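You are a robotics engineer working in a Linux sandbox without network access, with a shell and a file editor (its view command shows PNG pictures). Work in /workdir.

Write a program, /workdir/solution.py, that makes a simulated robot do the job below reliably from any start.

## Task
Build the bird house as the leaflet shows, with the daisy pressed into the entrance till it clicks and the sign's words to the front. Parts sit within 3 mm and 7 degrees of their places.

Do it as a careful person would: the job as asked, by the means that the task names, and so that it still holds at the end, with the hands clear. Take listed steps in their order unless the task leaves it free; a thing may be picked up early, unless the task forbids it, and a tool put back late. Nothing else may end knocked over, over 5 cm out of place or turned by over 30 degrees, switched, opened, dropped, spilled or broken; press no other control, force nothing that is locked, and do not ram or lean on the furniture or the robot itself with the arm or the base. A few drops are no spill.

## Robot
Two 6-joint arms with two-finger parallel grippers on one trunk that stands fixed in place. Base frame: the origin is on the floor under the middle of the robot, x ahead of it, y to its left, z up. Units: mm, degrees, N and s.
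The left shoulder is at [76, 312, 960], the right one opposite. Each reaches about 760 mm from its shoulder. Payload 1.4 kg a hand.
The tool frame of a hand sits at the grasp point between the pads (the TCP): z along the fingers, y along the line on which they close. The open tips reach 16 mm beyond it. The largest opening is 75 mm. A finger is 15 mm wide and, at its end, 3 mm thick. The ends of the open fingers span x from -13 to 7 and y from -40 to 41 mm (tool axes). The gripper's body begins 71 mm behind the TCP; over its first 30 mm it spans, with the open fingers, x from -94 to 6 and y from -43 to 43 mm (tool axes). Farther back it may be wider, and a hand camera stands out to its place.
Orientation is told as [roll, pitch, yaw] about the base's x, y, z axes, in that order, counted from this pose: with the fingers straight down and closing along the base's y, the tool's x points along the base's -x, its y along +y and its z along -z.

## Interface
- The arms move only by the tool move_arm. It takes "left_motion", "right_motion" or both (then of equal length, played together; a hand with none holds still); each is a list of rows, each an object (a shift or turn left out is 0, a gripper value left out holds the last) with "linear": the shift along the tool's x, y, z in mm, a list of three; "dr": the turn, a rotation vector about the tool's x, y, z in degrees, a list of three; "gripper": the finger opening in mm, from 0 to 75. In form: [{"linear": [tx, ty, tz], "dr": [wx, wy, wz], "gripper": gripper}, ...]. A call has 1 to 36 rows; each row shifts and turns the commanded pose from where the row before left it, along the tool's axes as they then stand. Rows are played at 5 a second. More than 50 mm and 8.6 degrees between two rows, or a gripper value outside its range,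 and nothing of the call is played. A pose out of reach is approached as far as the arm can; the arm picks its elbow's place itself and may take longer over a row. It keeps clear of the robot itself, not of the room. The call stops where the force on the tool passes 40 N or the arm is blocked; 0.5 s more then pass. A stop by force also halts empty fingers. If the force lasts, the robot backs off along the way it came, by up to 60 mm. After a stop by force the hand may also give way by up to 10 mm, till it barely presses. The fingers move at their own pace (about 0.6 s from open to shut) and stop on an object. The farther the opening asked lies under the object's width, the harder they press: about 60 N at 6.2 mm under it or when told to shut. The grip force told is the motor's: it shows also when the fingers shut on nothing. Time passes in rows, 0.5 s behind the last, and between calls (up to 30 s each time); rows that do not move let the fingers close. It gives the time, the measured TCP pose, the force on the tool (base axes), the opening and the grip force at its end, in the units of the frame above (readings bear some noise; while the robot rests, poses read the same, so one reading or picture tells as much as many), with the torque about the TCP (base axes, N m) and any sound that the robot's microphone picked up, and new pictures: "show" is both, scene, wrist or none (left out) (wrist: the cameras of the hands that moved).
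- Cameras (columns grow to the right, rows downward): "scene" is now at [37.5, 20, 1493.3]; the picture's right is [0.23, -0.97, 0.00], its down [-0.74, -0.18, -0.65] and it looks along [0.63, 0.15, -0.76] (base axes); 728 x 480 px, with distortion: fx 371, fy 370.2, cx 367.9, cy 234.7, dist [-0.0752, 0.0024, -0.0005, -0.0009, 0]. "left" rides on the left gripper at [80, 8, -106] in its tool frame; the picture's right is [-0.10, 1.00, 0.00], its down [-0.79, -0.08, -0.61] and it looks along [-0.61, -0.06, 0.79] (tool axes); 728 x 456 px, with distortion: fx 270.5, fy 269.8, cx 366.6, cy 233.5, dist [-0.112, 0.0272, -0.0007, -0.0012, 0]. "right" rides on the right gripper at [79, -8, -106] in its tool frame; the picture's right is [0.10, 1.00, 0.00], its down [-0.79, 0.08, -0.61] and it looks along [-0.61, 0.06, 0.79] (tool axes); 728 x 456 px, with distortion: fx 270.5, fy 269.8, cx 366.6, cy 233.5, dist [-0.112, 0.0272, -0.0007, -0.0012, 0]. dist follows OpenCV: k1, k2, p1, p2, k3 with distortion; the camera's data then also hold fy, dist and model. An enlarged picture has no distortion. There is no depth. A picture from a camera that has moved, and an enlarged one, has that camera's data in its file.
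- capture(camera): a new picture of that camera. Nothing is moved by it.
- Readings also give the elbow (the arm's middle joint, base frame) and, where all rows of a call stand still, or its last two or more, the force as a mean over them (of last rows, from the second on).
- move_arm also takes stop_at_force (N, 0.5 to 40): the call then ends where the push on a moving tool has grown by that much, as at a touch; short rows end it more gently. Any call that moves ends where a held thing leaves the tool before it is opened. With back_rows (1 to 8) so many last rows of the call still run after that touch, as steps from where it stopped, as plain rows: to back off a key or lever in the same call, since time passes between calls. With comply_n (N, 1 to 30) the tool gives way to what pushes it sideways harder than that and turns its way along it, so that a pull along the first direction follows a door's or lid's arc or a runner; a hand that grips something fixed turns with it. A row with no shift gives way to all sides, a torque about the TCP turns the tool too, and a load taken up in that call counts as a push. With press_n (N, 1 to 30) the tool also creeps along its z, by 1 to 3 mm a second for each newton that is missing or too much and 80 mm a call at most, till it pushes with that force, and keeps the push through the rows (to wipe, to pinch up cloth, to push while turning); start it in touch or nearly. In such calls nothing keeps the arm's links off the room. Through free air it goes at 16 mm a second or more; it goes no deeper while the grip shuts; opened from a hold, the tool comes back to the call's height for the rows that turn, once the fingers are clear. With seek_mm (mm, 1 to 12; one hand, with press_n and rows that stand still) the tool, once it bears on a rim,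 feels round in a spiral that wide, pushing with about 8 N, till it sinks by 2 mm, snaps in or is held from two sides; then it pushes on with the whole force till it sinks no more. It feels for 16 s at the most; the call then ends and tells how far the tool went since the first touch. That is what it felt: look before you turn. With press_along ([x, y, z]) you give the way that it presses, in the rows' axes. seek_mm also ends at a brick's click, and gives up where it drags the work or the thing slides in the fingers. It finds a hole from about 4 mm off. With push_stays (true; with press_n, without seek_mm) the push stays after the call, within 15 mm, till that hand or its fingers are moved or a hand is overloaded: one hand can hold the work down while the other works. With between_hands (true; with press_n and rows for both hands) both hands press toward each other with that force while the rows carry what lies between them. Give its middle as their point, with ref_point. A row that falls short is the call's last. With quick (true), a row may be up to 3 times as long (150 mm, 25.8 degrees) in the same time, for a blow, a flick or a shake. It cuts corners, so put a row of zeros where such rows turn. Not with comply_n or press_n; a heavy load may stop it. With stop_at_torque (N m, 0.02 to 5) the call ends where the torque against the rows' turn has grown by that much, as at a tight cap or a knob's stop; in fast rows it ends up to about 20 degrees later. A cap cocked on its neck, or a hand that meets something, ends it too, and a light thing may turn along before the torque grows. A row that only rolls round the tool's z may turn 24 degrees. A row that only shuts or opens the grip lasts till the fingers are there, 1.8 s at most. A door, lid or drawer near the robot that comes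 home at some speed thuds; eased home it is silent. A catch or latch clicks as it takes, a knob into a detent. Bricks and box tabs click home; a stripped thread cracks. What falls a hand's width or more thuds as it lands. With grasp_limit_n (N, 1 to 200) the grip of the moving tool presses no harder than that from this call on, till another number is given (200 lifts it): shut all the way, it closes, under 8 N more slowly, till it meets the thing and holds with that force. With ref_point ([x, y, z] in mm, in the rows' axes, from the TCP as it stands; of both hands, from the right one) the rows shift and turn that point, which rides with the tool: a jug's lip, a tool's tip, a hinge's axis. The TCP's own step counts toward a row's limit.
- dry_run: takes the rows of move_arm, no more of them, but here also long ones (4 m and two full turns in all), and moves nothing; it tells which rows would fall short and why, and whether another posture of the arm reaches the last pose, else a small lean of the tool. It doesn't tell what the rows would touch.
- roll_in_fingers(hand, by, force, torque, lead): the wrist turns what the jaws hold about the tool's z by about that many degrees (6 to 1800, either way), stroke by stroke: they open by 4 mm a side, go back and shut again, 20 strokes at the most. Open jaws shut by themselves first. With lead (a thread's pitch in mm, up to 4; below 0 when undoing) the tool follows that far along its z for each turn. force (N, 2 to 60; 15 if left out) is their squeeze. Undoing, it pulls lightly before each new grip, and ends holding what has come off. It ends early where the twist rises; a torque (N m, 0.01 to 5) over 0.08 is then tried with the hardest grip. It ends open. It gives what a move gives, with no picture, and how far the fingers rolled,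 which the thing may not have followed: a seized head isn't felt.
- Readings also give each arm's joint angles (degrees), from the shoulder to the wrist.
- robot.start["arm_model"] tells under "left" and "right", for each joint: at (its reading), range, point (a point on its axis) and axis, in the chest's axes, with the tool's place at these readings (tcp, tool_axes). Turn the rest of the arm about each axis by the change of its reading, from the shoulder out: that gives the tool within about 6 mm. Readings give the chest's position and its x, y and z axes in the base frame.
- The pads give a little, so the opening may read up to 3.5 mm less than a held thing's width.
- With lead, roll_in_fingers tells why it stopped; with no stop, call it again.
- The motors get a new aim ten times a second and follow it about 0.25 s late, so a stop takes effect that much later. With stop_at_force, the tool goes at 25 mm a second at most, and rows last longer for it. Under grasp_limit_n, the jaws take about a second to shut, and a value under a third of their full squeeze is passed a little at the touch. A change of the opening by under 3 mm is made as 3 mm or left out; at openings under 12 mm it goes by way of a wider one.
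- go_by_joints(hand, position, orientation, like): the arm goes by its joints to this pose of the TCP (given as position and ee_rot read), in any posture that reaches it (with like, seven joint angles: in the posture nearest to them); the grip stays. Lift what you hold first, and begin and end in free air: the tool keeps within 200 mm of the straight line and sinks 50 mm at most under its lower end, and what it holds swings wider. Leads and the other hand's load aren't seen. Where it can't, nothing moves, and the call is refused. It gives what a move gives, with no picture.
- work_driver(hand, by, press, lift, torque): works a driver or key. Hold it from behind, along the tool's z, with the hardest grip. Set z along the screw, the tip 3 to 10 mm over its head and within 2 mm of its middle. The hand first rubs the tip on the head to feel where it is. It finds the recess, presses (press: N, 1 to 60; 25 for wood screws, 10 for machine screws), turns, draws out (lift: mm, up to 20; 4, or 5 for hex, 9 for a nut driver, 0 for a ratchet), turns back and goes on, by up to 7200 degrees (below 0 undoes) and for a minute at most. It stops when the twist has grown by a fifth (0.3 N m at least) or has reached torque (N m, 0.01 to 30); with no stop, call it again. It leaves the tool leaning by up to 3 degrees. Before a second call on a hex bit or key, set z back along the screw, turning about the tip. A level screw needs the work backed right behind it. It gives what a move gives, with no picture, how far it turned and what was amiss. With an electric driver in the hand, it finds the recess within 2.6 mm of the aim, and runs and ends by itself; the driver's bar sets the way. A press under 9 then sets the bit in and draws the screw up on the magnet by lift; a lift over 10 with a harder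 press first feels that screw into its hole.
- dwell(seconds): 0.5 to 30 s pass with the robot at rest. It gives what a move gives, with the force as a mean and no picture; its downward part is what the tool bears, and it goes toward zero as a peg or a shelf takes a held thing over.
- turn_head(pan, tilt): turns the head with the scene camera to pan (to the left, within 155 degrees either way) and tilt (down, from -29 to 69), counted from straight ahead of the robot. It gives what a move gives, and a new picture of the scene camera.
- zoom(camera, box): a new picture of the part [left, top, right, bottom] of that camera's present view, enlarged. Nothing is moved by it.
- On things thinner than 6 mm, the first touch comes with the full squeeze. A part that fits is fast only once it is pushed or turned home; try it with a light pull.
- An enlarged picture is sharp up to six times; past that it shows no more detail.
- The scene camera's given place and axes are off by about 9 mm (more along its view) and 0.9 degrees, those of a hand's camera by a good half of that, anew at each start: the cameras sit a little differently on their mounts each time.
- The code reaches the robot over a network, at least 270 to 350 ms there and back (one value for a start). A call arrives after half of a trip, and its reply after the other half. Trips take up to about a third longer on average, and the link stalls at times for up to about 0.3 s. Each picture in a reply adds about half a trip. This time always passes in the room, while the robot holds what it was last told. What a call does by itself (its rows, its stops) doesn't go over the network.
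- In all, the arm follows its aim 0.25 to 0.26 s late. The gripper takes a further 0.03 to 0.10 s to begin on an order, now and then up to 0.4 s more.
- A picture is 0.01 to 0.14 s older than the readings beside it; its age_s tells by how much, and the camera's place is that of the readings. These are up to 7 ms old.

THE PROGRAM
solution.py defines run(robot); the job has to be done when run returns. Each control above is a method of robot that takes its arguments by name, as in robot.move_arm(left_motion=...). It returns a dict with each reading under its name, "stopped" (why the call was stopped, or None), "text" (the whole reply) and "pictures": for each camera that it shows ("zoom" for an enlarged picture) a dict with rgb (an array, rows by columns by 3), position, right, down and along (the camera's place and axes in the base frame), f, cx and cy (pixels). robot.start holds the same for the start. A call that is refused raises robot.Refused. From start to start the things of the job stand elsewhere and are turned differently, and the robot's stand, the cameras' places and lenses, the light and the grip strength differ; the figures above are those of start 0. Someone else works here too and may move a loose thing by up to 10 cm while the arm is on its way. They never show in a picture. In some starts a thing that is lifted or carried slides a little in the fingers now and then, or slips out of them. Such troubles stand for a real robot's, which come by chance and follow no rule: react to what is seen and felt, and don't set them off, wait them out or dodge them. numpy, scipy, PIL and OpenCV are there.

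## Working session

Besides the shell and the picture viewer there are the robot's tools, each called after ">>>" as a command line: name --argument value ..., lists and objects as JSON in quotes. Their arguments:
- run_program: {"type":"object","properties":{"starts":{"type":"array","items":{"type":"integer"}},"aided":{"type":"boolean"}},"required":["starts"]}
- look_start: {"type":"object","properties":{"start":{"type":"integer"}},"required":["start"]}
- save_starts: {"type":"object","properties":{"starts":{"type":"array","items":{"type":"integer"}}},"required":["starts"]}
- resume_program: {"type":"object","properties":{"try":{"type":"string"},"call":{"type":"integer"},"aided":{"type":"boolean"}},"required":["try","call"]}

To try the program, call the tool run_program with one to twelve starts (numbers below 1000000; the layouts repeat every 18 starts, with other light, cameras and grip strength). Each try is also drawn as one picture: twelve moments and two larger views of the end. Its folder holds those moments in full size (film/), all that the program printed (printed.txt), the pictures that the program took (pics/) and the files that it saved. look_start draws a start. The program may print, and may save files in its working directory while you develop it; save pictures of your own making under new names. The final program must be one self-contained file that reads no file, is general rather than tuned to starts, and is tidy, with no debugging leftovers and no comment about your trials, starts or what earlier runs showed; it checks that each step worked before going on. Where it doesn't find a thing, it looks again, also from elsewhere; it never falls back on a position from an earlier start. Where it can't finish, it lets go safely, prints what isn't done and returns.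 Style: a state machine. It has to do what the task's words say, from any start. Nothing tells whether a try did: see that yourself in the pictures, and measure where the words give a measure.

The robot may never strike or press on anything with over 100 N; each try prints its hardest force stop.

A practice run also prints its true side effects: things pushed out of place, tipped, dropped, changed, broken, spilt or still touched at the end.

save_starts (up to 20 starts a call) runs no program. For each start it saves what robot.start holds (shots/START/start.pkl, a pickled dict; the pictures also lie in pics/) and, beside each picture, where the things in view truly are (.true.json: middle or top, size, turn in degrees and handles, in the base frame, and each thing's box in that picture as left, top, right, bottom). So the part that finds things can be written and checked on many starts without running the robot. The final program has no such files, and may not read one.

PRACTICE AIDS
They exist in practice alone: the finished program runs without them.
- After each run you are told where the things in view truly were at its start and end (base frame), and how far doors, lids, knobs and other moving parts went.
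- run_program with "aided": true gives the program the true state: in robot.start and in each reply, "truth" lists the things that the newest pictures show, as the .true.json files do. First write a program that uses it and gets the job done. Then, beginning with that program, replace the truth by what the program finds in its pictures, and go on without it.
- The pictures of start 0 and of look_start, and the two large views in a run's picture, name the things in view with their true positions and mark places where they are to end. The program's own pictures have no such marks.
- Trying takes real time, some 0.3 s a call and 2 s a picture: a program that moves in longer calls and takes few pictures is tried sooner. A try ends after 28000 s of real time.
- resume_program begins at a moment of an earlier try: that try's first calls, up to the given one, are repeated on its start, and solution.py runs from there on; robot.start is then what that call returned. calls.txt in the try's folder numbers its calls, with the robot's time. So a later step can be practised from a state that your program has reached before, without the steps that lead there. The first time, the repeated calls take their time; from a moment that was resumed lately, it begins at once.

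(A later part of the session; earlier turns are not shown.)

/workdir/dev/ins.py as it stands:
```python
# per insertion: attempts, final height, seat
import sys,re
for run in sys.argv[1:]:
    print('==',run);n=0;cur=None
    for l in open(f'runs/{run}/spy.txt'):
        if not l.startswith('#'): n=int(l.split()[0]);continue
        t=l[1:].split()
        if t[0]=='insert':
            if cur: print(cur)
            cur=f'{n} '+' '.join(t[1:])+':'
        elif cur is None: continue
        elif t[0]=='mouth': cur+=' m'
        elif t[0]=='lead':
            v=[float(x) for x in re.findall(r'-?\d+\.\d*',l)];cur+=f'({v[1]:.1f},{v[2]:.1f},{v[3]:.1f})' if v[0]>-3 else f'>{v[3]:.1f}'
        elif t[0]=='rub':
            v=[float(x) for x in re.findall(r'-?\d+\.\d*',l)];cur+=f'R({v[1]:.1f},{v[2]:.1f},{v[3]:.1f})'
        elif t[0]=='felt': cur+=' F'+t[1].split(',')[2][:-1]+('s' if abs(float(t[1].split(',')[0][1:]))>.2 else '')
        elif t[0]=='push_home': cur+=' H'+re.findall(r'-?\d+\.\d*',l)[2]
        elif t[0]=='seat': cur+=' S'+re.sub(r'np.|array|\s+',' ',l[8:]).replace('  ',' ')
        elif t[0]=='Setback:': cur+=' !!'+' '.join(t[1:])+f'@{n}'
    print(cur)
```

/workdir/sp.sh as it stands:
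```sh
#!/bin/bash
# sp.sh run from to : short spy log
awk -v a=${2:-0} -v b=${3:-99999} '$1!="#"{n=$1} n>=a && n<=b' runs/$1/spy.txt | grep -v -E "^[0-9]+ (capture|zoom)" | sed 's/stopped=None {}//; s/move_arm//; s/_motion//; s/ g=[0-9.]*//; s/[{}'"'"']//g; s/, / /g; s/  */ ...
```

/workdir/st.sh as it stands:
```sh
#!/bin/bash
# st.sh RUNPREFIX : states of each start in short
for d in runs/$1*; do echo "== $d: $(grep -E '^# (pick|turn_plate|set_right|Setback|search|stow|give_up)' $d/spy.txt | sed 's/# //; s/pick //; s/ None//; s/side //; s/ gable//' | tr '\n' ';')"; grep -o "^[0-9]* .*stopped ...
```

>>> run_program --starts '[14,108,109,110,111,116,119,121]'

```text
start 14: the program ran to its end; ended at 1265 s after 703 calls; force stops 0; side effects: none; picture: runs/032_start14/film.png
truly, at the start (base frame, mm): lawn plate middle [472.0, 0.0, 758.0], turned -171.0 degrees; corner post middle [380.0, 410.0, 812.0], turned -91.0 degrees; corner post middle [379.0, 340.0, 812.0], turned -91.0 degrees; corner post middle [379.0, 270.0, 812.0], turned -91.0 degrees; corner post middle [378.0, 200.0, 812.0], turned -91.0 degrees; side wall middle [469.0, 369.0, 806.0], turned -91.0 degrees; side wall middle [468.0, 239.0, 806.0], turned -91.0 degrees; plain gable middle [579.0, 368.0, 833.0], turned -91.0 degrees; entrance gable middle [578.0, 238.0, 833.0], turned -91.0 degrees; pitched roof middle [575.0, -250.0, 802.0], turned -90.0 degrees; picket fence middle [385.0, -210.0, 782.0], turned -90.0 degrees; picket fence middle [385.0, -310.0, 782.0], turned -90.0 degrees; garden sign middle [465.0, -390.0, 800.0], turned -90.0 degrees; wooden bird middle [644.0, -379.0, 778.0], turned -170.0 degrees; daisy ring middle [380.0, -409.0, 768.0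], turned 0.0 degrees; art brush middle [340.0, -590.0, 755.0], turned -90.0 degrees
truly, at the end (base frame, mm): lawn plate middle [427.0, 25.0, 758.0], turned -90.0 degrees; corner post middle [407.0, 67.0, 811.0], turned -90.0 degrees; corner post middle [407.0, -17.0, 811.0], turned -90.0 degrees; entrance gable middle [406.0, 24.0, 843.0], turned -90.0 degrees; pitched roof middle [448.0, 24.0, 900.0], turned -90.0 degrees; picket fence middle [359.0, 85.0, 780.0], turned -90.0 degrees; picket fence middle [359.0, -35.0, 780.0], turned -91.0 degrees; garden sign middle [382.0, 98.0, 798.0], turned -90.0 degrees; wooden bird middle [448.0, 26.0, 957.0], turned -88.0 degrees; daisy ring middle [401.0, 24.0, 850.0], turned 90.0 degrees; art brush middle [340.0, -590.0, 755.0], turned -90.0 degrees; gel swatch tile middle [440.0, -500.0, 751.0], turned -90.0 degrees; gel swatch tile middle [440.0, -590.0, 751.0], turned -90.0 degrees; gel pot lid middle [450.0, -730.0, 783.0], turned -90.0 degrees; gel pot middle [450.0, -730.0, 768.0], turned -90.0 degrees; blue t-shirt middle [421.0, 793.0, 782.0], its own corners (two of the hem, then the upper outer ends) [[426.0, 714.0, 751.0], [417.0, 786.0, 751.0], [519.0, 842.0, 751.0], [344.0, 738.0, 751.0]], the middle of its top edge [443.0, 877.0, 755.0], 21% lying open
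truly, parts that move: thirty second key slides from 0 (shut) to 2 (open) mm: -0 at the start, -0 to -0 on the way, -0 at the end; sixty second key slides from 0 (shut) to 2 (open) mm: -0 at the start, -0 to -0 on the way, -0 at the end
The bird house is built.
cpu 126.380176122 calls 703 t 1262.8

start 108: the program ran to its end; ended at 1321 s after 730 calls; force stops 0; side effects: none; picture: runs/032_start108/film.png
truly, at the start (base frame, mm): lawn plate middle [487.0, 36.0, 758.0], turned -91.0 degrees; corner post middle [377.0, 444.0, 812.0], turned -96.0 degrees; corner post middle [369.0, 374.0, 812.0], turned -96.0 degrees; corner post middle [362.0, 305.0, 812.0], turned -96.0 degrees; corner post middle [355.0, 235.0, 812.0], turned -96.0 degrees; side wall middle [462.0, 395.0, 806.0], turned -96.0 degrees; side wall middle [449.0, 266.0, 806.0], turned -96.0 degrees; plain gable middle [571.0, 384.0, 833.0], turned -96.0 degrees; entrance gable middle [558.0, 254.0, 833.0], turned -96.0 degrees; pitched roof middle [573.0, -189.0, 802.0], turned -89.0 degrees; picket fence middle [382.0, -154.0, 782.0], turned -89.0 degrees; picket fence middle [385.0, -254.0, 782.0], turned -89.0 degrees; garden sign middle [467.0, -332.0, 800.0], turned -89.0 degrees; wooden bird middle [582.0, -333.0, 779.0], turned -89.0 degrees; daisy ring middle [467.0, -214.0, 768.0], turned -94.0 degrees; art brush middle [340.0, -540.0, 755.0], turned -90.0 degrees
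truly, at the end (base frame, mm): lawn plate middle [431.0, 34.0, 758.0], turned -90.0 degrees; corner post middle [411.0, -8.0, 811.0], turned -90.0 degrees; corner post middle [411.0, 76.0, 811.0], turned -87.0 degrees; entrance gable middle [412.0, 33.0, 843.0], turned -90.0 degrees; pitched roof middle [453.0, 34.0, 900.0], turned -88.0 degrees; picket fence middle [363.0, 93.0, 780.0], turned -89.0 degrees; picket fence middle [364.0, -27.0, 780.0], turned -89.0 degrees; garden sign middle [385.0, 106.0, 798.0], turned -90.0 degrees; wooden bird middle [453.0, 36.0, 957.0], turned -89.0 degrees; daisy ring middle [406.0, 33.0, 850.0], turned 90.0 degrees; art brush middle [340.0, -540.0, 755.0], turned -90.0 degrees; gel swatch tile middle [440.0, -540.0, 751.0], turned -90.0 degrees; gel swatch tile middle [440.0, -450.0, 751.0], turned -90.0 degrees; gel pot lid middle [450.0, -680.0, 783.0], turned -90.0 degrees; gel pot middle [450.0, -680.0, 768.0], turned -90.0 degrees; wall board middle [475.0, 328.0, 763.0], turned -96.0 degrees
The bird house is built.
cpu 105.432887318 calls 730 t 1318.6

start 109: the program ran to its end; ended at 1408 s after 744 calls; force stops 0; side effects: none; picture: runs/032_start109/film.png
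truly, at the start (base frame, mm): lawn plate middle [385.0, 25.0, 758.0], turned -6.0 degrees; corner post middle [282.0, 452.0, 812.0], turned -88.0 degrees; corner post middle [285.0, 382.0, 812.0], turned -88.0 degrees; corner post middle [287.0, 312.0, 812.0], turned -88.0 degrees; corner post middle [290.0, 242.0, 812.0], turned -88.0 degrees; side wall middle [373.0, 415.0, 806.0], turned -88.0 degrees; side wall middle [379.0, 285.0, 806.0], turned -88.0 degrees; plain gable middle [483.0, 420.0, 833.0], turned -88.0 degrees; entrance gable middle [488.0, 290.0, 833.0], turned -88.0 degrees; pitched roof middle [490.0, -195.0, 802.0], turned -89.0 degrees; picket fence middle [299.0, -159.0, 782.0], turned -89.0 degrees; picket fence middle [302.0, -259.0, 782.0], turned -89.0 degrees; garden sign middle [383.0, -337.0, 800.0], turned -89.0 degrees; wooden bird middle [458.0, -357.0, 763.0], turned 107.0 degrees; daisy ring middle [386.0, -142.0, 768.0], turned -2.0 degrees; roof board middle [411.0, -241.0, 759.0], turned -89.0 degrees
truly, at the end (base frame, mm): lawn plate middle [434.0, 40.0, 758.0], turned -91.0 degrees; corner post middle [413.0, -2.0, 811.0], turned 179.0 degrees; corner post middle [415.0, 83.0, 811.0], turned -179.0 degrees; entrance gable middle [414.0, 41.0, 843.0], turned -92.0 degrees; pitched roof middle [456.0, 40.0, 900.0], turned -91.0 degrees; picket fence middle [365.0, -18.0, 780.0], turned -92.0 degrees; picket fence middle [367.0, 101.0, 780.0], turned 89.0 degrees; garden sign middle [390.0, 114.0, 798.0], turned -92.0 degrees; wooden bird middle [456.0, 41.0, 957.0], turned -91.0 degrees; daisy ring middle [409.0, 41.0, 850.0], turned -92.0 degrees; art brush middle [240.0, -540.0, 755.0], turned -90.0 degrees; gel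 swatch tile middle [340.0, -540.0, 751.0], turned -90.0 degrees; gel swatch tile middle [340.0, -450.0, 751.0], turned -90.0 degrees; gel pot lid middle [350.0, -680.0, 783.0], turned -90.0 degrees; gel pot middle [350.0, -680.0, 768.0], turned -90.0 degrees; sixty second key middle [507.0, -539.0, 849.0], slid to -0.0 (shut 0.0, open 2.0)
truly, parts that move: thirty second key slides from 0 (shut) to 2 (open) mm: -0 at the start, -0 to -0 on the way, -0 at the end; sixty second key slides from 0 (shut) to 2 (open) mm: -0 at the start, -0 to -0 on the way, -0 at the end
The bird house is built.
cpu 134.979031112 calls 744 t 1405.9

start 110: the program ran to its end; ended at 1403 s after 794 calls; force stops 0; side effects: none; picture: runs/032_start110/film.png
truly, at the start (base frame, mm): lawn plate middle [557.0, 98.0, 758.0], turned 179.0 degrees; corner post middle [420.0, 497.0, 812.0], turned -90.0 degrees; corner post middle [420.0, 427.0, 812.0], turned -90.0 degrees; corner post middle [421.0, 357.0, 812.0], turned -90.0 degrees; corner post middle [421.0, 287.0, 812.0], turned -90.0 degrees; side wall middle [510.0, 457.0, 806.0], turned -90.0 degrees; side wall middle [511.0, 327.0, 806.0], turned -90.0 degrees; plain gable middle [620.0, 458.0, 833.0], turned -90.0 degrees; entrance gable middle [621.0, 328.0, 833.0], turned -90.0 degrees; pitched roof middle [615.0, -149.0, 802.0], turned -92.0 degrees; picket fence middle [427.0, -103.0, 782.0], turned -92.0 degrees; picket fence middle [423.0, -203.0, 782.0], turned -92.0 degrees; garden sign middle [501.0, -285.0, 800.0], turned -92.0 degrees; wooden bird middle [674.0, -299.0, 778.0], turned -23.0 degrees; daisy ring middle [494.0, -148.0, 768.0], turned 70.0 degrees; art brush middle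 [390.0, -490.0, 755.0], turned -90.0 degrees
truly, at the end (base frame, mm): lawn plate middle [452.0, 75.0, 758.0], turned -89.0 degrees; corner post middle [432.0, 117.0, 811.0], turned -90.0 degrees; corner post middle [432.0, 33.0, 811.0], turned -1.0 degrees; entrance gable middle [432.0, 75.0, 843.0], turned -90.0 degrees; pitched roof middle [473.0, 75.0, 900.0], turned -90.0 degrees; picket fence middle [384.0, 134.0, 780.0], turned -89.0 degrees; picket fence middle [384.0, 15.0, 780.0], turned -89.0 degrees; garden sign middle [405.0, 148.0, 798.0], turned -91.0 degrees; wooden bird middle [473.0, 77.0, 957.0], turned -91.0 degrees; daisy ring middle [427.0, 75.0, 850.0], turned 90.0 degrees; art brush middle [390.0, -490.0, 755.0], turned -90.0 degrees; gel pot lid middle [500.0, -630.0, 783.0], turned -90.0 degrees; gel swatch tile middle [490.0, -490.0, 751.0], turned -90.0 degrees; gel pot middle [500.0, -630.0, 768.0], turned -90.0 degrees; gel swatch tile middle [490.0, -400.0, 751.0], turned -90.0 degrees; wall board middle [530.0, 392.0, 763.0], turned -90.0 degrees
truly, parts that move: thirty second key slides from 0 (shut) to 2 (open) mm: -0 at the start, -0 to -0 on the way, -0 at the end
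The bird house is built.
cpu 142.926116507 calls 794 t 1401.0

start 111: the program ran to its end; ended at 1449 s after 766 calls; force stops 0; side effects: none; picture: runs/032_start111/film.png
truly, at the start (base frame, mm): lawn plate middle [331.0, 16.0, 758.0], turned -99.0 degrees; corner post middle [224.0, 416.0, 812.0], turned -92.0 degrees; corner post middle [221.0, 346.0, 812.0], turned -92.0 degrees; corner post middle [218.0, 276.0, 812.0], turned -92.0 degrees; corner post middle [216.0, 206.0, 812.0], turned -92.0 degrees; side wall middle [312.0, 372.0, 806.0], turned -92.0 degrees; side wall middle [307.0, 242.0, 806.0], turned -92.0 degrees; plain gable middle [422.0, 368.0, 833.0], turned -92.0 degrees; entrance gable middle [417.0, 238.0, 833.0], turned -92.0 degrees; pitched roof middle [436.0, -233.0, 802.0], turned -96.0 degrees; picket fence middle [252.0, -172.0, 782.0], turned -96.0 degrees; picket fence middle [241.0, -271.0, 782.0], turned -96.0 degrees; garden sign middle [311.0, -360.0, 800.0], turned -96.0 degrees; wooden bird middle [425.0, -376.0, 779.0], turned -96.0 degrees; daisy ring middle [325.0, -214.0, 768.0], turned 32.0 degrees; roof board middle [352.0, -269.0, 759.0], turned -96.0 degrees
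truly, at the end (base frame, mm): lawn plate middle [426.0, 29.0, 758.0], turned -91.0 degrees; corner post middle [405.0, -12.0, 811.0], turned 176.0 degrees; corner post middle [408.0, 72.0, 811.0], turned -90.0 degrees; entrance gable middle [406.0, 30.0, 843.0], turned -92.0 degrees; pitched roof middle [448.0, 28.0, 900.0], turned -92.0 degrees; picket fence middle [360.0, 90.0, 780.0], turned -92.0 degrees; picket fence middle [357.0, -29.0, 780.0], turned -92.0 degrees; garden sign middle [382.0, 103.0, 798.0], turned -91.0 degrees; wooden bird middle [448.0, 30.0, 957.0], turned -93.0 degrees; daisy ring middle [401.0, 30.0, 850.0], turned -92.0 degrees; art brush middle [190.0, -590.0, 755.0], turned -90.0 degrees; gel swatch tile middle [290.0, -500.0, 751.0], turned -90.0 degrees; gel swatch tile middle [290.0, -590.0, 751.0], turned -90.0 degrees; thirty second key middle [457.0, -559.0, 849.0], slid to -0.0 (shut 0.0, open 2.0); sixty second key middle [457.0, -589.0, 849.0], slid to -0.0 (shut 0.0, open 2.0); gel pot lid middle [300.0, -730.0, 783.0], turned -90.0 degrees
truly, parts that move: thirty second key slides from 0 (shut) to 2 (open) mm: -0 at the start, -0 to -0 on the way, -0 at the end; sixty second key slides from 0 (shut) to 2 (open) mm: -0 at the start, -0 to -0 on the way, -0 at the end
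The bird house is built.
cpu 120.774093033 calls 766 t 1446.6

start 116: the program ran to its end; ended at 1365 s after 727 calls; force stops 0; side effects: none; picture: runs/032_start116/film.png
truly, at the start (base frame, mm): lawn plate middle [533.0, 44.0, 758.0], turned 106.0 degrees; corner post middle [436.0, 457.0, 812.0], turned -86.0 degrees; corner post middle [440.0, 387.0, 812.0], turned -86.0 degrees; corner post middle [445.0, 317.0, 812.0], turned -86.0 degrees; corner post middle [449.0, 247.0, 812.0], turned -86.0 degrees; side wall middle [528.0, 423.0, 806.0], turned -86.0 degrees; side wall middle [536.0, 293.0, 806.0], turned -86.0 degrees; plain gable middle [638.0, 429.0, 833.0], turned -86.0 degrees; entrance gable middle [646.0, 300.0, 833.0], turned -86.0 degrees; pitched roof middle [625.0, -200.0, 802.0], turned -90.0 degrees; picket fence middle [435.0, -160.0, 782.0], turned -90.0 degrees; picket fence middle [435.0, -260.0, 782.0], turned -90.0 degrees; garden sign middle [515.0, -340.0, 800.0], turned -90.0 degrees; wooden bird middle [702.0, -362.0, 772.0], turned -160.0 degrees; daisy ring middle [505.0, -170.0, 768.0], turned -90.0 degrees; art brush middle [390.0, -540.0, 755.0], turned -90.0 degrees
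truly, at the end (base frame, mm): lawn plate middle [466.0, 42.0, 758.0], turned -89.0 degrees; corner post middle [445.0, 84.0, 811.0], turned -87.0 degrees; corner post middle [530.0, 85.0, 811.0], turned -89.0 degrees; corner post middle [531.0, 1.0, 811.0], turned -179.0 degrees; corner post middle [447.0, 0.0, 811.0], turned 91.0 degrees; side wall middle [488.0, 84.0, 816.0], turned -180.0 degrees; side wall middle [490.0, 1.0, 816.0], turned -179.0 degrees; plain gable middle [530.0, 43.0, 843.0], turned -89.0 degrees; entrance gable middle [446.0, 41.0, 843.0], turned -89.0 degrees; pitched roof middle [487.0, 42.0, 900.0], turned -89.0 degrees; picket fence middle [397.0, 101.0, 780.0], turned -89.0 degrees; picket fence middle [399.0, -19.0, 780.0], turned -90.0 degrees; garden sign middle [419.0, 115.0, 798.0], turned -89.0 degrees; wooden bird middle [487.0, 44.0, 957.0], turned -89.0 degrees; daisy ring middle [441.0, 41.0, 850.0], turned 133.0 degrees; art brush middle [390.0, -540.0, 755.0], turned -90.0 degrees
truly, parts that move: thirty second key slides from 0 (shut) to 2 (open) mm: -0 at the start, -0 to -0 on the way, -0 at the end
The bird house is built.
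cpu 124.5221527 calls 727 t 1362.9

start 119: the program ran to its end; ended at 1390 s after 759 calls; force stops 0; side effects: none; picture: runs/032_start119/film.png
truly, at the start (base frame, mm): lawn plate middle [550.0, -13.0, 758.0], turned 92.0 degrees; corner post middle [415.0, 366.0, 812.0], turned -84.0 degrees; corner post middle [423.0, 296.0, 812.0], turned -84.0 degrees; corner post middle [431.0, 227.0, 812.0], turned -84.0 degrees; corner post middle [439.0, 157.0, 812.0], turned -84.0 degrees; side wall middle [509.0, 336.0, 806.0], turned -84.0 degrees; side wall middle [524.0, 207.0, 806.0], turned -84.0 degrees; plain gable middle [619.0, 348.0, 833.0], turned -84.0 degrees; entrance gable middle [633.0, 219.0, 833.0], turned -84.0 degrees; pitched roof middle [613.0, -246.0, 802.0], turned -91.0 degrees; picket fence middle [424.0, -203.0, 782.0], turned -91.0 degrees; picket fence middle [422.0, -303.0, 782.0], turned -91.0 degrees; garden sign middle [501.0, -384.0, 800.0], turned -91.0 degrees; wooden bird middle [656.0, -378.0, 778.0], turned 24.0 degrees; daisy ring middle [501.0, -268.0, 768.0], turned -120.0 degrees; art brush middle [390.0, -590.0, 755.0], turned -90.0 degrees
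truly, at the end (base frame, mm): lawn plate middle [452.0, 17.0, 758.0], turned -91.0 degrees; corner post middle [432.0, 60.0, 811.0], turned -89.0 degrees; corner post middle [516.0, 58.0, 811.0], turned -92.0 degrees; corner post middle [515.0, -26.0, 811.0], turned 180.0 degrees; corner post middle [431.0, -25.0, 811.0], turned 89.0 degrees; side wall middle [475.0, 59.0, 816.0], turned 179.0 degrees; side wall middle [473.0, -25.0, 816.0], turned 179.0 degrees; plain gable middle [515.0, 16.0, 843.0], turned -91.0 degrees; entrance gable middle [431.0, 17.0, 843.0], turned -91.0 degrees; pitched roof middle [473.0, 16.0, 900.0], turned -91.0 degrees; picket fence middle [385.0, 79.0, 780.0], turned -91.0 degrees; picket fence middle [383.0, -41.0, 780.0], turned -92.0 degrees; garden sign middle [407.0, 91.0, 798.0], turned -91.0 degrees; wooden bird middle [473.0, 18.0, 957.0], turned -91.0 degrees; daisy ring middle [426.0, 17.0, 850.0], turned 88.0 degrees; art brush middle [390.0, -590.0, 755.0], turned -90.0 degrees
truly, parts that move: thirty second key slides from 0 (shut) to 2 (open) mm: -0 at the start, -0 to -0 on the way, -0 at the end
Setback: the roof sticks on its way in.
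   at call 630
The bird house is built.
cpu 129.899043938 calls 759 t 1387.8

start 121: the program ran to its end; ended at 1504 s after 759 calls; force stops 0; side effects: none; picture: runs/032_start121/film.png
truly, at the start (base frame, mm): lawn plate middle [456.0, -74.0, 758.0], turned -168.0 degrees; corner post middle [279.0, 340.0, 812.0], turned -91.0 degrees; corner post middle [278.0, 270.0, 812.0], turned -91.0 degrees; corner post middle [277.0, 200.0, 812.0], turned -91.0 degrees; corner post middle [276.0, 130.0, 812.0], turned -91.0 degrees; side wall middle [368.0, 299.0, 806.0], turned -91.0 degrees; side wall middle [366.0, 169.0, 806.0], turned -91.0 degrees; plain gable middle [478.0, 297.0, 833.0], turned -91.0 degrees; entrance gable middle [476.0, 167.0, 833.0], turned -91.0 degrees; pitched roof middle [465.0, -292.0, 802.0], turned -91.0 degrees; picket fence middle [276.0, -250.0, 782.0], turned -91.0 degrees; picket fence middle [275.0, -350.0, 782.0], turned -91.0 degrees; garden sign middle [354.0, -431.0, 800.0], turned -91.0 degrees; wooden bird middle [572.0, -418.0, 757.0], turned 91.0 degrees; daisy ring middle [351.0, -286.0, 768.0], turned -29.0 degrees; roof board middle [385.0, -336.0, 759.0], turned -91.0 degrees
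truly, at the end (base frame, mm): lawn plate middle [429.0, -34.0, 758.0], turned -92.0 degrees; corner post middle [411.0, 9.0, 811.0], turned 178.0 degrees; corner post middle [495.0, 6.0, 811.0], turned -3.0 degrees; corner post middle [408.0, -75.0, 811.0], turned -3.0 degrees; plain gable middle [493.0, -37.0, 843.0], turned -92.0 degrees; entrance gable middle [409.0, -33.0, 843.0], turned -92.0 degrees; pitched roof middle [450.0, -35.0, 900.0], turned -92.0 degrees; picket fence middle [364.0, 29.0, 780.0], turned -92.0 degrees; picket fence middle [359.0, -92.0, 780.0], turned 87.0 degrees; garden sign middle [386.0, 41.0, 798.0], turned -93.0 degrees; wooden bird middle [572.0, -418.0, 757.0], turned 91.0 degrees; daisy ring middle [403.0, -33.0, 850.0], turned -91.0 degrees; art brush middle [240.0, -640.0, 755.0], turned -90.0 degrees; gel swatch tile middle [340.0, -550.0, 751.0], turned -90.0 degrees; gel swatch tile middle [340.0, -640.0, 751.0], turned -90.0 degrees; blue t-shirt middle [321.0, 743.0, 782.0], its own corners (two of the hem, then the upper outer ends) [[325.0, 664.0, 751.0], [317.0, 736.0, 751.0], [419.0, 792.0, 751.0], [244.0, 688.0, 751.0]], the middle of its top edge [343.0, 827.0, 755.0], 21% lying open
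truly, parts that move: thirty second key slides from 0 (shut) to 2 (open) mm: -0 at the start, -0 to -0 on the way, -0 at the end
Setback: the roof sticks on its way in.
   at call 675
Setback: the roof has slid in the fingers.
   at call 686
Setback: the bird cannot be brought to its place.
   at call 744
Setback: the bird cannot be brought to its place.
   at call 747
Setback: the bird cannot be brought to its place.
   at call 750
Setback: the bird cannot be brought to its place.
   at call 753
Setback: the bird cannot be brought to its place.
   at call 756
Setback: the bird cannot be brought to its place.
   at call 759
Not done: bird.
cpu 150.653574228 calls 759 t 1502.3
```

```bash
cd /workdir; ./st.sh 032; python dev/ins.py 032_start119 032_start121 | grep -E "roof|=="| cut -c1-400; ./sp.sh 032_start119 612 632; ./sp.sh 032_start121 660 690
```

```text
== runs/032_start108: post 3 L20/20;turn_plate post;post 0 L20/30;post 1 L20/20;post 2 L20/30;wall 4 L71/35;wall 5 L71/35;plain 6 L71/40;entrance 7 L71/30;daisy 8 R30/-10;sign 9 R48/50;fence 10 R64/40;fence 11 R64/35;roof 12 R14/40;bird 13 R53/40;set_right bird;
452:snap 
== runs/032_start109: post 3 L20/20;turn_plate post;set_right post;post 0 L20/20;post 1 L20/20;post 2 L20/30;wall 4 L71/35;wall 5 L71/30;plain 6 L71/30;entrance 7 L71/30;daisy 8 R30/-10;sign 9 R48/50;fence 10 R64/-30;fence 11 R5/40;roof 12 R14/40;set_right roof;bird R53/-40;bird 13 R14/40;set_right bird;
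468:snap 
== runs/032_start110: post 2 L20/30;turn_plate post;post 0 L20/30;post 1 L20/30;post 3 L20/30;wall 4 L71/40;wall 5 L71/40;plain 6 L71/40;entrance 7 L71/30;daisy 8 R30/-10;sign 9 R48/50;fence 10 R64/40;fence 11 R64/35;roof 12 R14/50;bird R14/50;bird 13 L14/50;set_right bird;
477:snap 
== runs/032_start111: post 3 L20/20;turn_plate post;turn_plate post;post 0 R20/40;post 1 L20/20;post 2 L20/20;wall 4 L4/30;wall 5 L71/25;plain 6 L71/40;entrance 7 L71/30;daisy 8 R30/-20;sign 9 R6/20;fence R5/30;fence 10 L64/40;fence 11 R5/30;roof 12 R14/30;set_right roof;bird 13 R53/40;
500:snap 
== runs/032_start116: post 2 L20/30;turn_plate post;turn_plate post;post 0 L20/40;post 1 L20/30;post 3 L20/30;wall 4 L71/40;wall 5 L71/40;plain 6 L71/40;entrance 7 L71/40;daisy 8 R30/-10;sign 9 R48/50;fence 10 R64/40;fence 11 R64/40;roof 12 R14/40;bird 13 R14/50;
476:snap 
== runs/032_start119: post 2 L20/40;turn_plate post;turn_plate post;post 0 L20/50;post 1 L20/30;post 3 L20/30;wall 4 L71/50;wall 5 L71/50;plain 6 L71/40;entrance 7 L71/40;daisy 8 R30/-10;sign 9 R48/50;fence 10 R64/40;fence 11 R64/35;roof 12 R14/30;Setback: the roof sticks on its way in.;set_right roof;bird R14/40;bird 13 R53/40;
490:snap 
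== runs/032_start121: post 2 L20/20;turn_plate post;post 0 R20/30;post 1 L20/30;post 3 L20/20;wall 4 L71/45;wall 5 L71/35;plain 6 L71/40;entrance 7 L71/40;daisy 8 R30/-20;sign 9 R48/50;fence R5/30;fence 10 L64/40;fence 11 R5/30;roof 12 R14/30;Setback: the roof sticks on its way in.;Setback: the roof has slid in the fingers.;set_right roof;Setback: the bird cannot be brought to its place.;Setback: the bird cannot be brought to its place.;Setback: the bird cannot be brought to its place.;Setback: the bird cannot be brought to its place.;Setback: the bird cannot be brought to its place.;Setback: the bird cannot be brought to its place.;give_up bird;
492:snap 
== runs/032_start14: post 2 L20/20;turn_plate post;post 0 L20/30;post 1 L20/30;post 3 L20/20;wall 4 L71/35;wall 5 L71/35;plain 6 L71/40;entrance 7 L71/30;daisy 8 R30/-20;sign 9 R48/50;fence 10 R64/40;fence 11 R64/35;roof 12 R14/40;set_right roof;bird 13 R14/40;
471:snap 
== 032_start119
622 roof 12 R14/30: m(1.2,-1.0,-1.6)>-4.3 H14.5 !!the roof sticks on its way in.@630 m
641 roof 12 R14/0.0: m(0.7,-0.8,-2.5)>-5.0 H2.1 S ( True_, ([-0.1, -2.4, 0.4, 0.5, 0.5, -0.3]))  m
== 032_start121
663 roof 12 R14/30: m m(0.3,-0.1,0.4)R(1.4,-2.8,-3.4) H16.7 !!the roof sticks on its way in.@675 !!the roof has slid in the fingers.@686 m
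695 roof 12 R14/0.0: m m(0.1,0.5,-2.4)>-5.1 H-2.2 S ( True_, ([-0.8, -0.7, 0.7, -0.2, -0.8, 0.2]))  !!the bird cannot be brought to its place.@744 !!the bird cannot be brought to its place.@747 !!the bird cannot be brought to its place.@750 !!the bird cannot be brought to its place.@753 !!the bird cannot be brought to its place.@756 !!the bird cannot be brought to its place.@759
613 right: 3 t=1118.2 p=[596.7 -245.9 878.0] r=[1.6 -34.7 -1.4] f=[-7.1 -0.8 -0.6] gap=28.1 
614 right: 6 t=1120.2 p=[609.5 -246.8 857.1] r=[1.6 -35.3 -1.4] f=[-2.2 -0.1 0.4] gap=28.1 
615 right: 1 t=1121.1 p=[609.7 -247.2 857.4] r=[1.6 -35.3 -1.5] f=[0.6 -0.1 0.3] gap=28.1 
616 right: 1 t=1122.2 p=[610.3 -247.2 856.8] r=[1.6 -35.5 -1.5] f=[-0.1 0.0 0.3] gap=28.1 
617 right: 1 t=1123.1 p=[609.4 -247.3 855.0] r=[1.6 -35.4 -1.5] f=[1.2 0.2 0.0] gap=28.1 
618 right: 1 t=1124.3 p=[609.5 -247.5 854.7] r=[1.3 -35.2 -0.9] f=[1.0 -0.1 1.7] gap=13.2 
619 right: 6 t=1126.3 p=[605.1 -248.1 879.5] r=[1.1 -33.9 -0.9] f=[-3.2 0.5 -2.2] gap=13.2 
# steady roof 12 R14/30
# carry roof 12 R14/30
620 right: 22 t=1131.8 p=[463.2 28.2 1016.0] r=[5.0 -33.6 -3.2] f=[1.0 1.0 1.7] gap=13.2 
# mouth [[-2.4 1.9 48.0] [-1.8 1.9 46.6]] rot [-1.1 0.5 -0.4] lag [1.2 2.2 2.6]
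# insert roof 12 R14/30
623 right: 6 t=1136.0 p=[466.4 31.5 985.7] r=[4.9 -32.3 -3.0] f=[2.3 2.1 0.0] gap=13.2 
624 right: 4 t=1137.6 p=[466.1 31.0 974.4] r=[4.7 -32.1 -2.9] f=[1.1 1.5 0.4] gap=13.2 
# mouth [[0.6 0.6 6.3] [1.0 0.6 6.6]] rot [ 0.2 0.6 -0.2] lag [-0.8 1.9 -0.9]
627 right: 4 t=1146.0 p=[467.3 30.9 966.6] r=[5.6 -32.7 -3.4] f=[1.2 1.8 -0.1] gap=13.2 
# lead -2.6 -> [ 1.2 -1. -1.6 -0.4 -0.2 -0.3]
628 right: 2 t=1147.2 p=[467.4 30.6 963.9] r=[5.6 -32.7 -3.4] f=[0.1 1.3 -0.7] gap=13.2 
# lead -5.5 -> [ 0.8 -1.1 -4.3 -0.4 -0.2 -0.3]
629 right: 2 t=1148.4 p=[469.0 31.6 962.1] r=[6.0 -33.0 -3.6] f=[0.0 1.1 -0.9] gap=13.2 
630 right: 4 t=1150.1 p=[469.4 31.2 965.5] r=[6.4 -33.2 -3.9] f=[-4.0 -3.8 -2.7] gap=13.2 
# push_home [ 1.8 -3.2 14.5 -0.9 -0.8 -0.3]
# Setback: the roof sticks on its way in.
# recover roof 12 R14/30
631 right: 4 t=1151.7 p=[470.1 32.3 967.6] r=[6.6 -33.6 -4.0] f=[1.7 2.1 -0.5] gap=13.2 
632 right: 6 t=1153.7 p=[467.0 30.4 997.7] r=[5.8 -32.8 -3.4] f=[-2.0 -2.2 -2.2] gap=13.2 
# survey roof 12 R14/30
660 right: 6 t=1286.5 p=[459.4 -290.9 869.4] r=[0.7 -27.7 -0.6] f=[0.5 0.2 -2.6] gap=13.4 
# steady roof 12 R14/30
# carry roof 12 R14/30
661 right: 22 t=1292.1 p=[450.3 -36.7 1008.6] r=[0.3 -29.4 -2.5] f=[1.8 1.8 1.5] gap=13.4 
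# mouth [[2.0 0.0 50.2] [2.9 0.0 49.5]] rot [-0.5 0.5 -0.7] lag [3.9 0.4 3.6]
# insert roof 12 R14/30
664 right: 6 t=1297.1 p=[449.4 -38.4 974.4] r=[-0.1 -28.6 -2.1] f=[1.4 1.0 0.3] gap=13.4 
665 right: 4 t=1298.8 p=[449.3 -39.4 964.7] r=[0.2 -28.6 -2.1] f=[1.8 1.6 0.0] gap=13.4 
# mouth [[-1.9 2.9 4.1] [-1.3 2.9 4.5]] rot [ 0.2 0.5 -0.4] lag [2.4 0.6 0.4]
668 right: 4 t=1302.7 p=[452.2 -37.4 975.4] r=[1.0 -29.2 -1.9] f=[2.1 1.0 0.6] gap=13.4 
669 right: 4 t=1304.4 p=[452.1 -38.0 964.4] r=[0.7 -28.9 -1.8] f=[0.8 -0.4 -0.9] gap=13.4 
# mouth [[1.1 0.5 3.4] [-1.2 0.4 3.1]] rot [-0.2 -0.2 1.7] lag [2.6 0.4 0.8]
672 right: 4 t=1308.4 p=[452.8 -37.6 961.6] r=[1.1 -28.8 -3.7] f=[2.4 3.1 1.1] gap=13.4 
# lead -2.6 -> [ 0.3 -0.1 0.4 -0.1 -0.6 -0. ]
673 right: 20 t=1313.3 p=[455.5 -36.7 957.8] r=[1.1 -29.0 -3.9] f=[-2.4 -1.9 -0.5] gap=13.4 
# rub -5.5 -> [ 1.4 -2.8 -3.4 -0.3 -0.6 -0.2]
674 right: 2 t=1314.7 p=[459.6 -35.0 957.4] r=[1.8 -30.1 -4.4] f=[4.7 2.5 2.7] gap=13.4 
675 right: 4 t=1316.4 p=[460.0 -36.5 960.2] r=[1.9 -30.1 -4.6] f=[-2.2 -1.8 -1.4] gap=13.4 
# push_home [ 2.1 -7.7 16.7 -1.4 -1.3 -0.5]
# Setback: the roof sticks on its way in.
# recover roof 12 R14/30
676 right: 4 t=1318.1 p=[460.2 -37.0 960.3] r=[1.9 -30.1 -4.6] f=[-0.8 0.2 -0.9] gap=13.4 
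677 right: 5 t=1319.9 p=[452.6 -39.5 980.4] r=[0.9 -28.9 -2.4] f=[1.1 0.4 -1.4] gap=13.4 
# survey roof 12 R14/30
678 right: 36 t=1328.8 p=[292.8 -486.0 1027.2] r=[-2.2 -10.3 -43.2] f=[0.9 -1.2 0.9] gap=13.4 
679 right: 9 t=1331.5 p=[196.4 -524.5 1021.4] r=[0.5 -5.8 -55.1] f=[1.3 -1.3 -0.1] gap=13.4 
680 turn_head pan: 0 tilt: 52 t=1333.0 p=[196.4 -524.5 1021.3] r=[0.5 -5.7 -55.1] f=[1.0 0.0 -0.5] gap=13.4 
# choose roof None
# steady roof 12 R14/0.0
# carry roof 12 R14/0.0
683 right: 36 t=1343.3 p=[455.3 -151.2 1034.6] r=[-2.0 -25.5 -9.1] f=[-4.6 -1.6 -3.8] gap=13.1 
684 right: 8 t=1345.9 p=[449.8 -38.5 1007.4] r=[-0.1 -28.8 -2.4] f=[-2.9 -3.3 -2.0] gap=13.1 
# Setback: the roof has slid in the fingers.
# recover roof 12 R14/0.0
# survey roof 12 R14/0.0
687 right: 36 t=1356.2 p=[283.3 -496.9 1026.2] r=[-2.3 -9.3 -44.6] f=[3.2 -1.6 2.4] gap=12.8 
688 right: 8 t=1358.6 p=[196.1 -523.7 1020.7] r=[0.7 -5.6 -55.5] f=[0.6 -2.2 0.9] gap=12.8 
689 turn_head pan: 0 tilt: 52 t=1360.0 p=[196.1 -523.7 1020.7] r=[0.7 -5.6 -55.5] f=[0.4 -0.7 0.4] gap=12.8 
```

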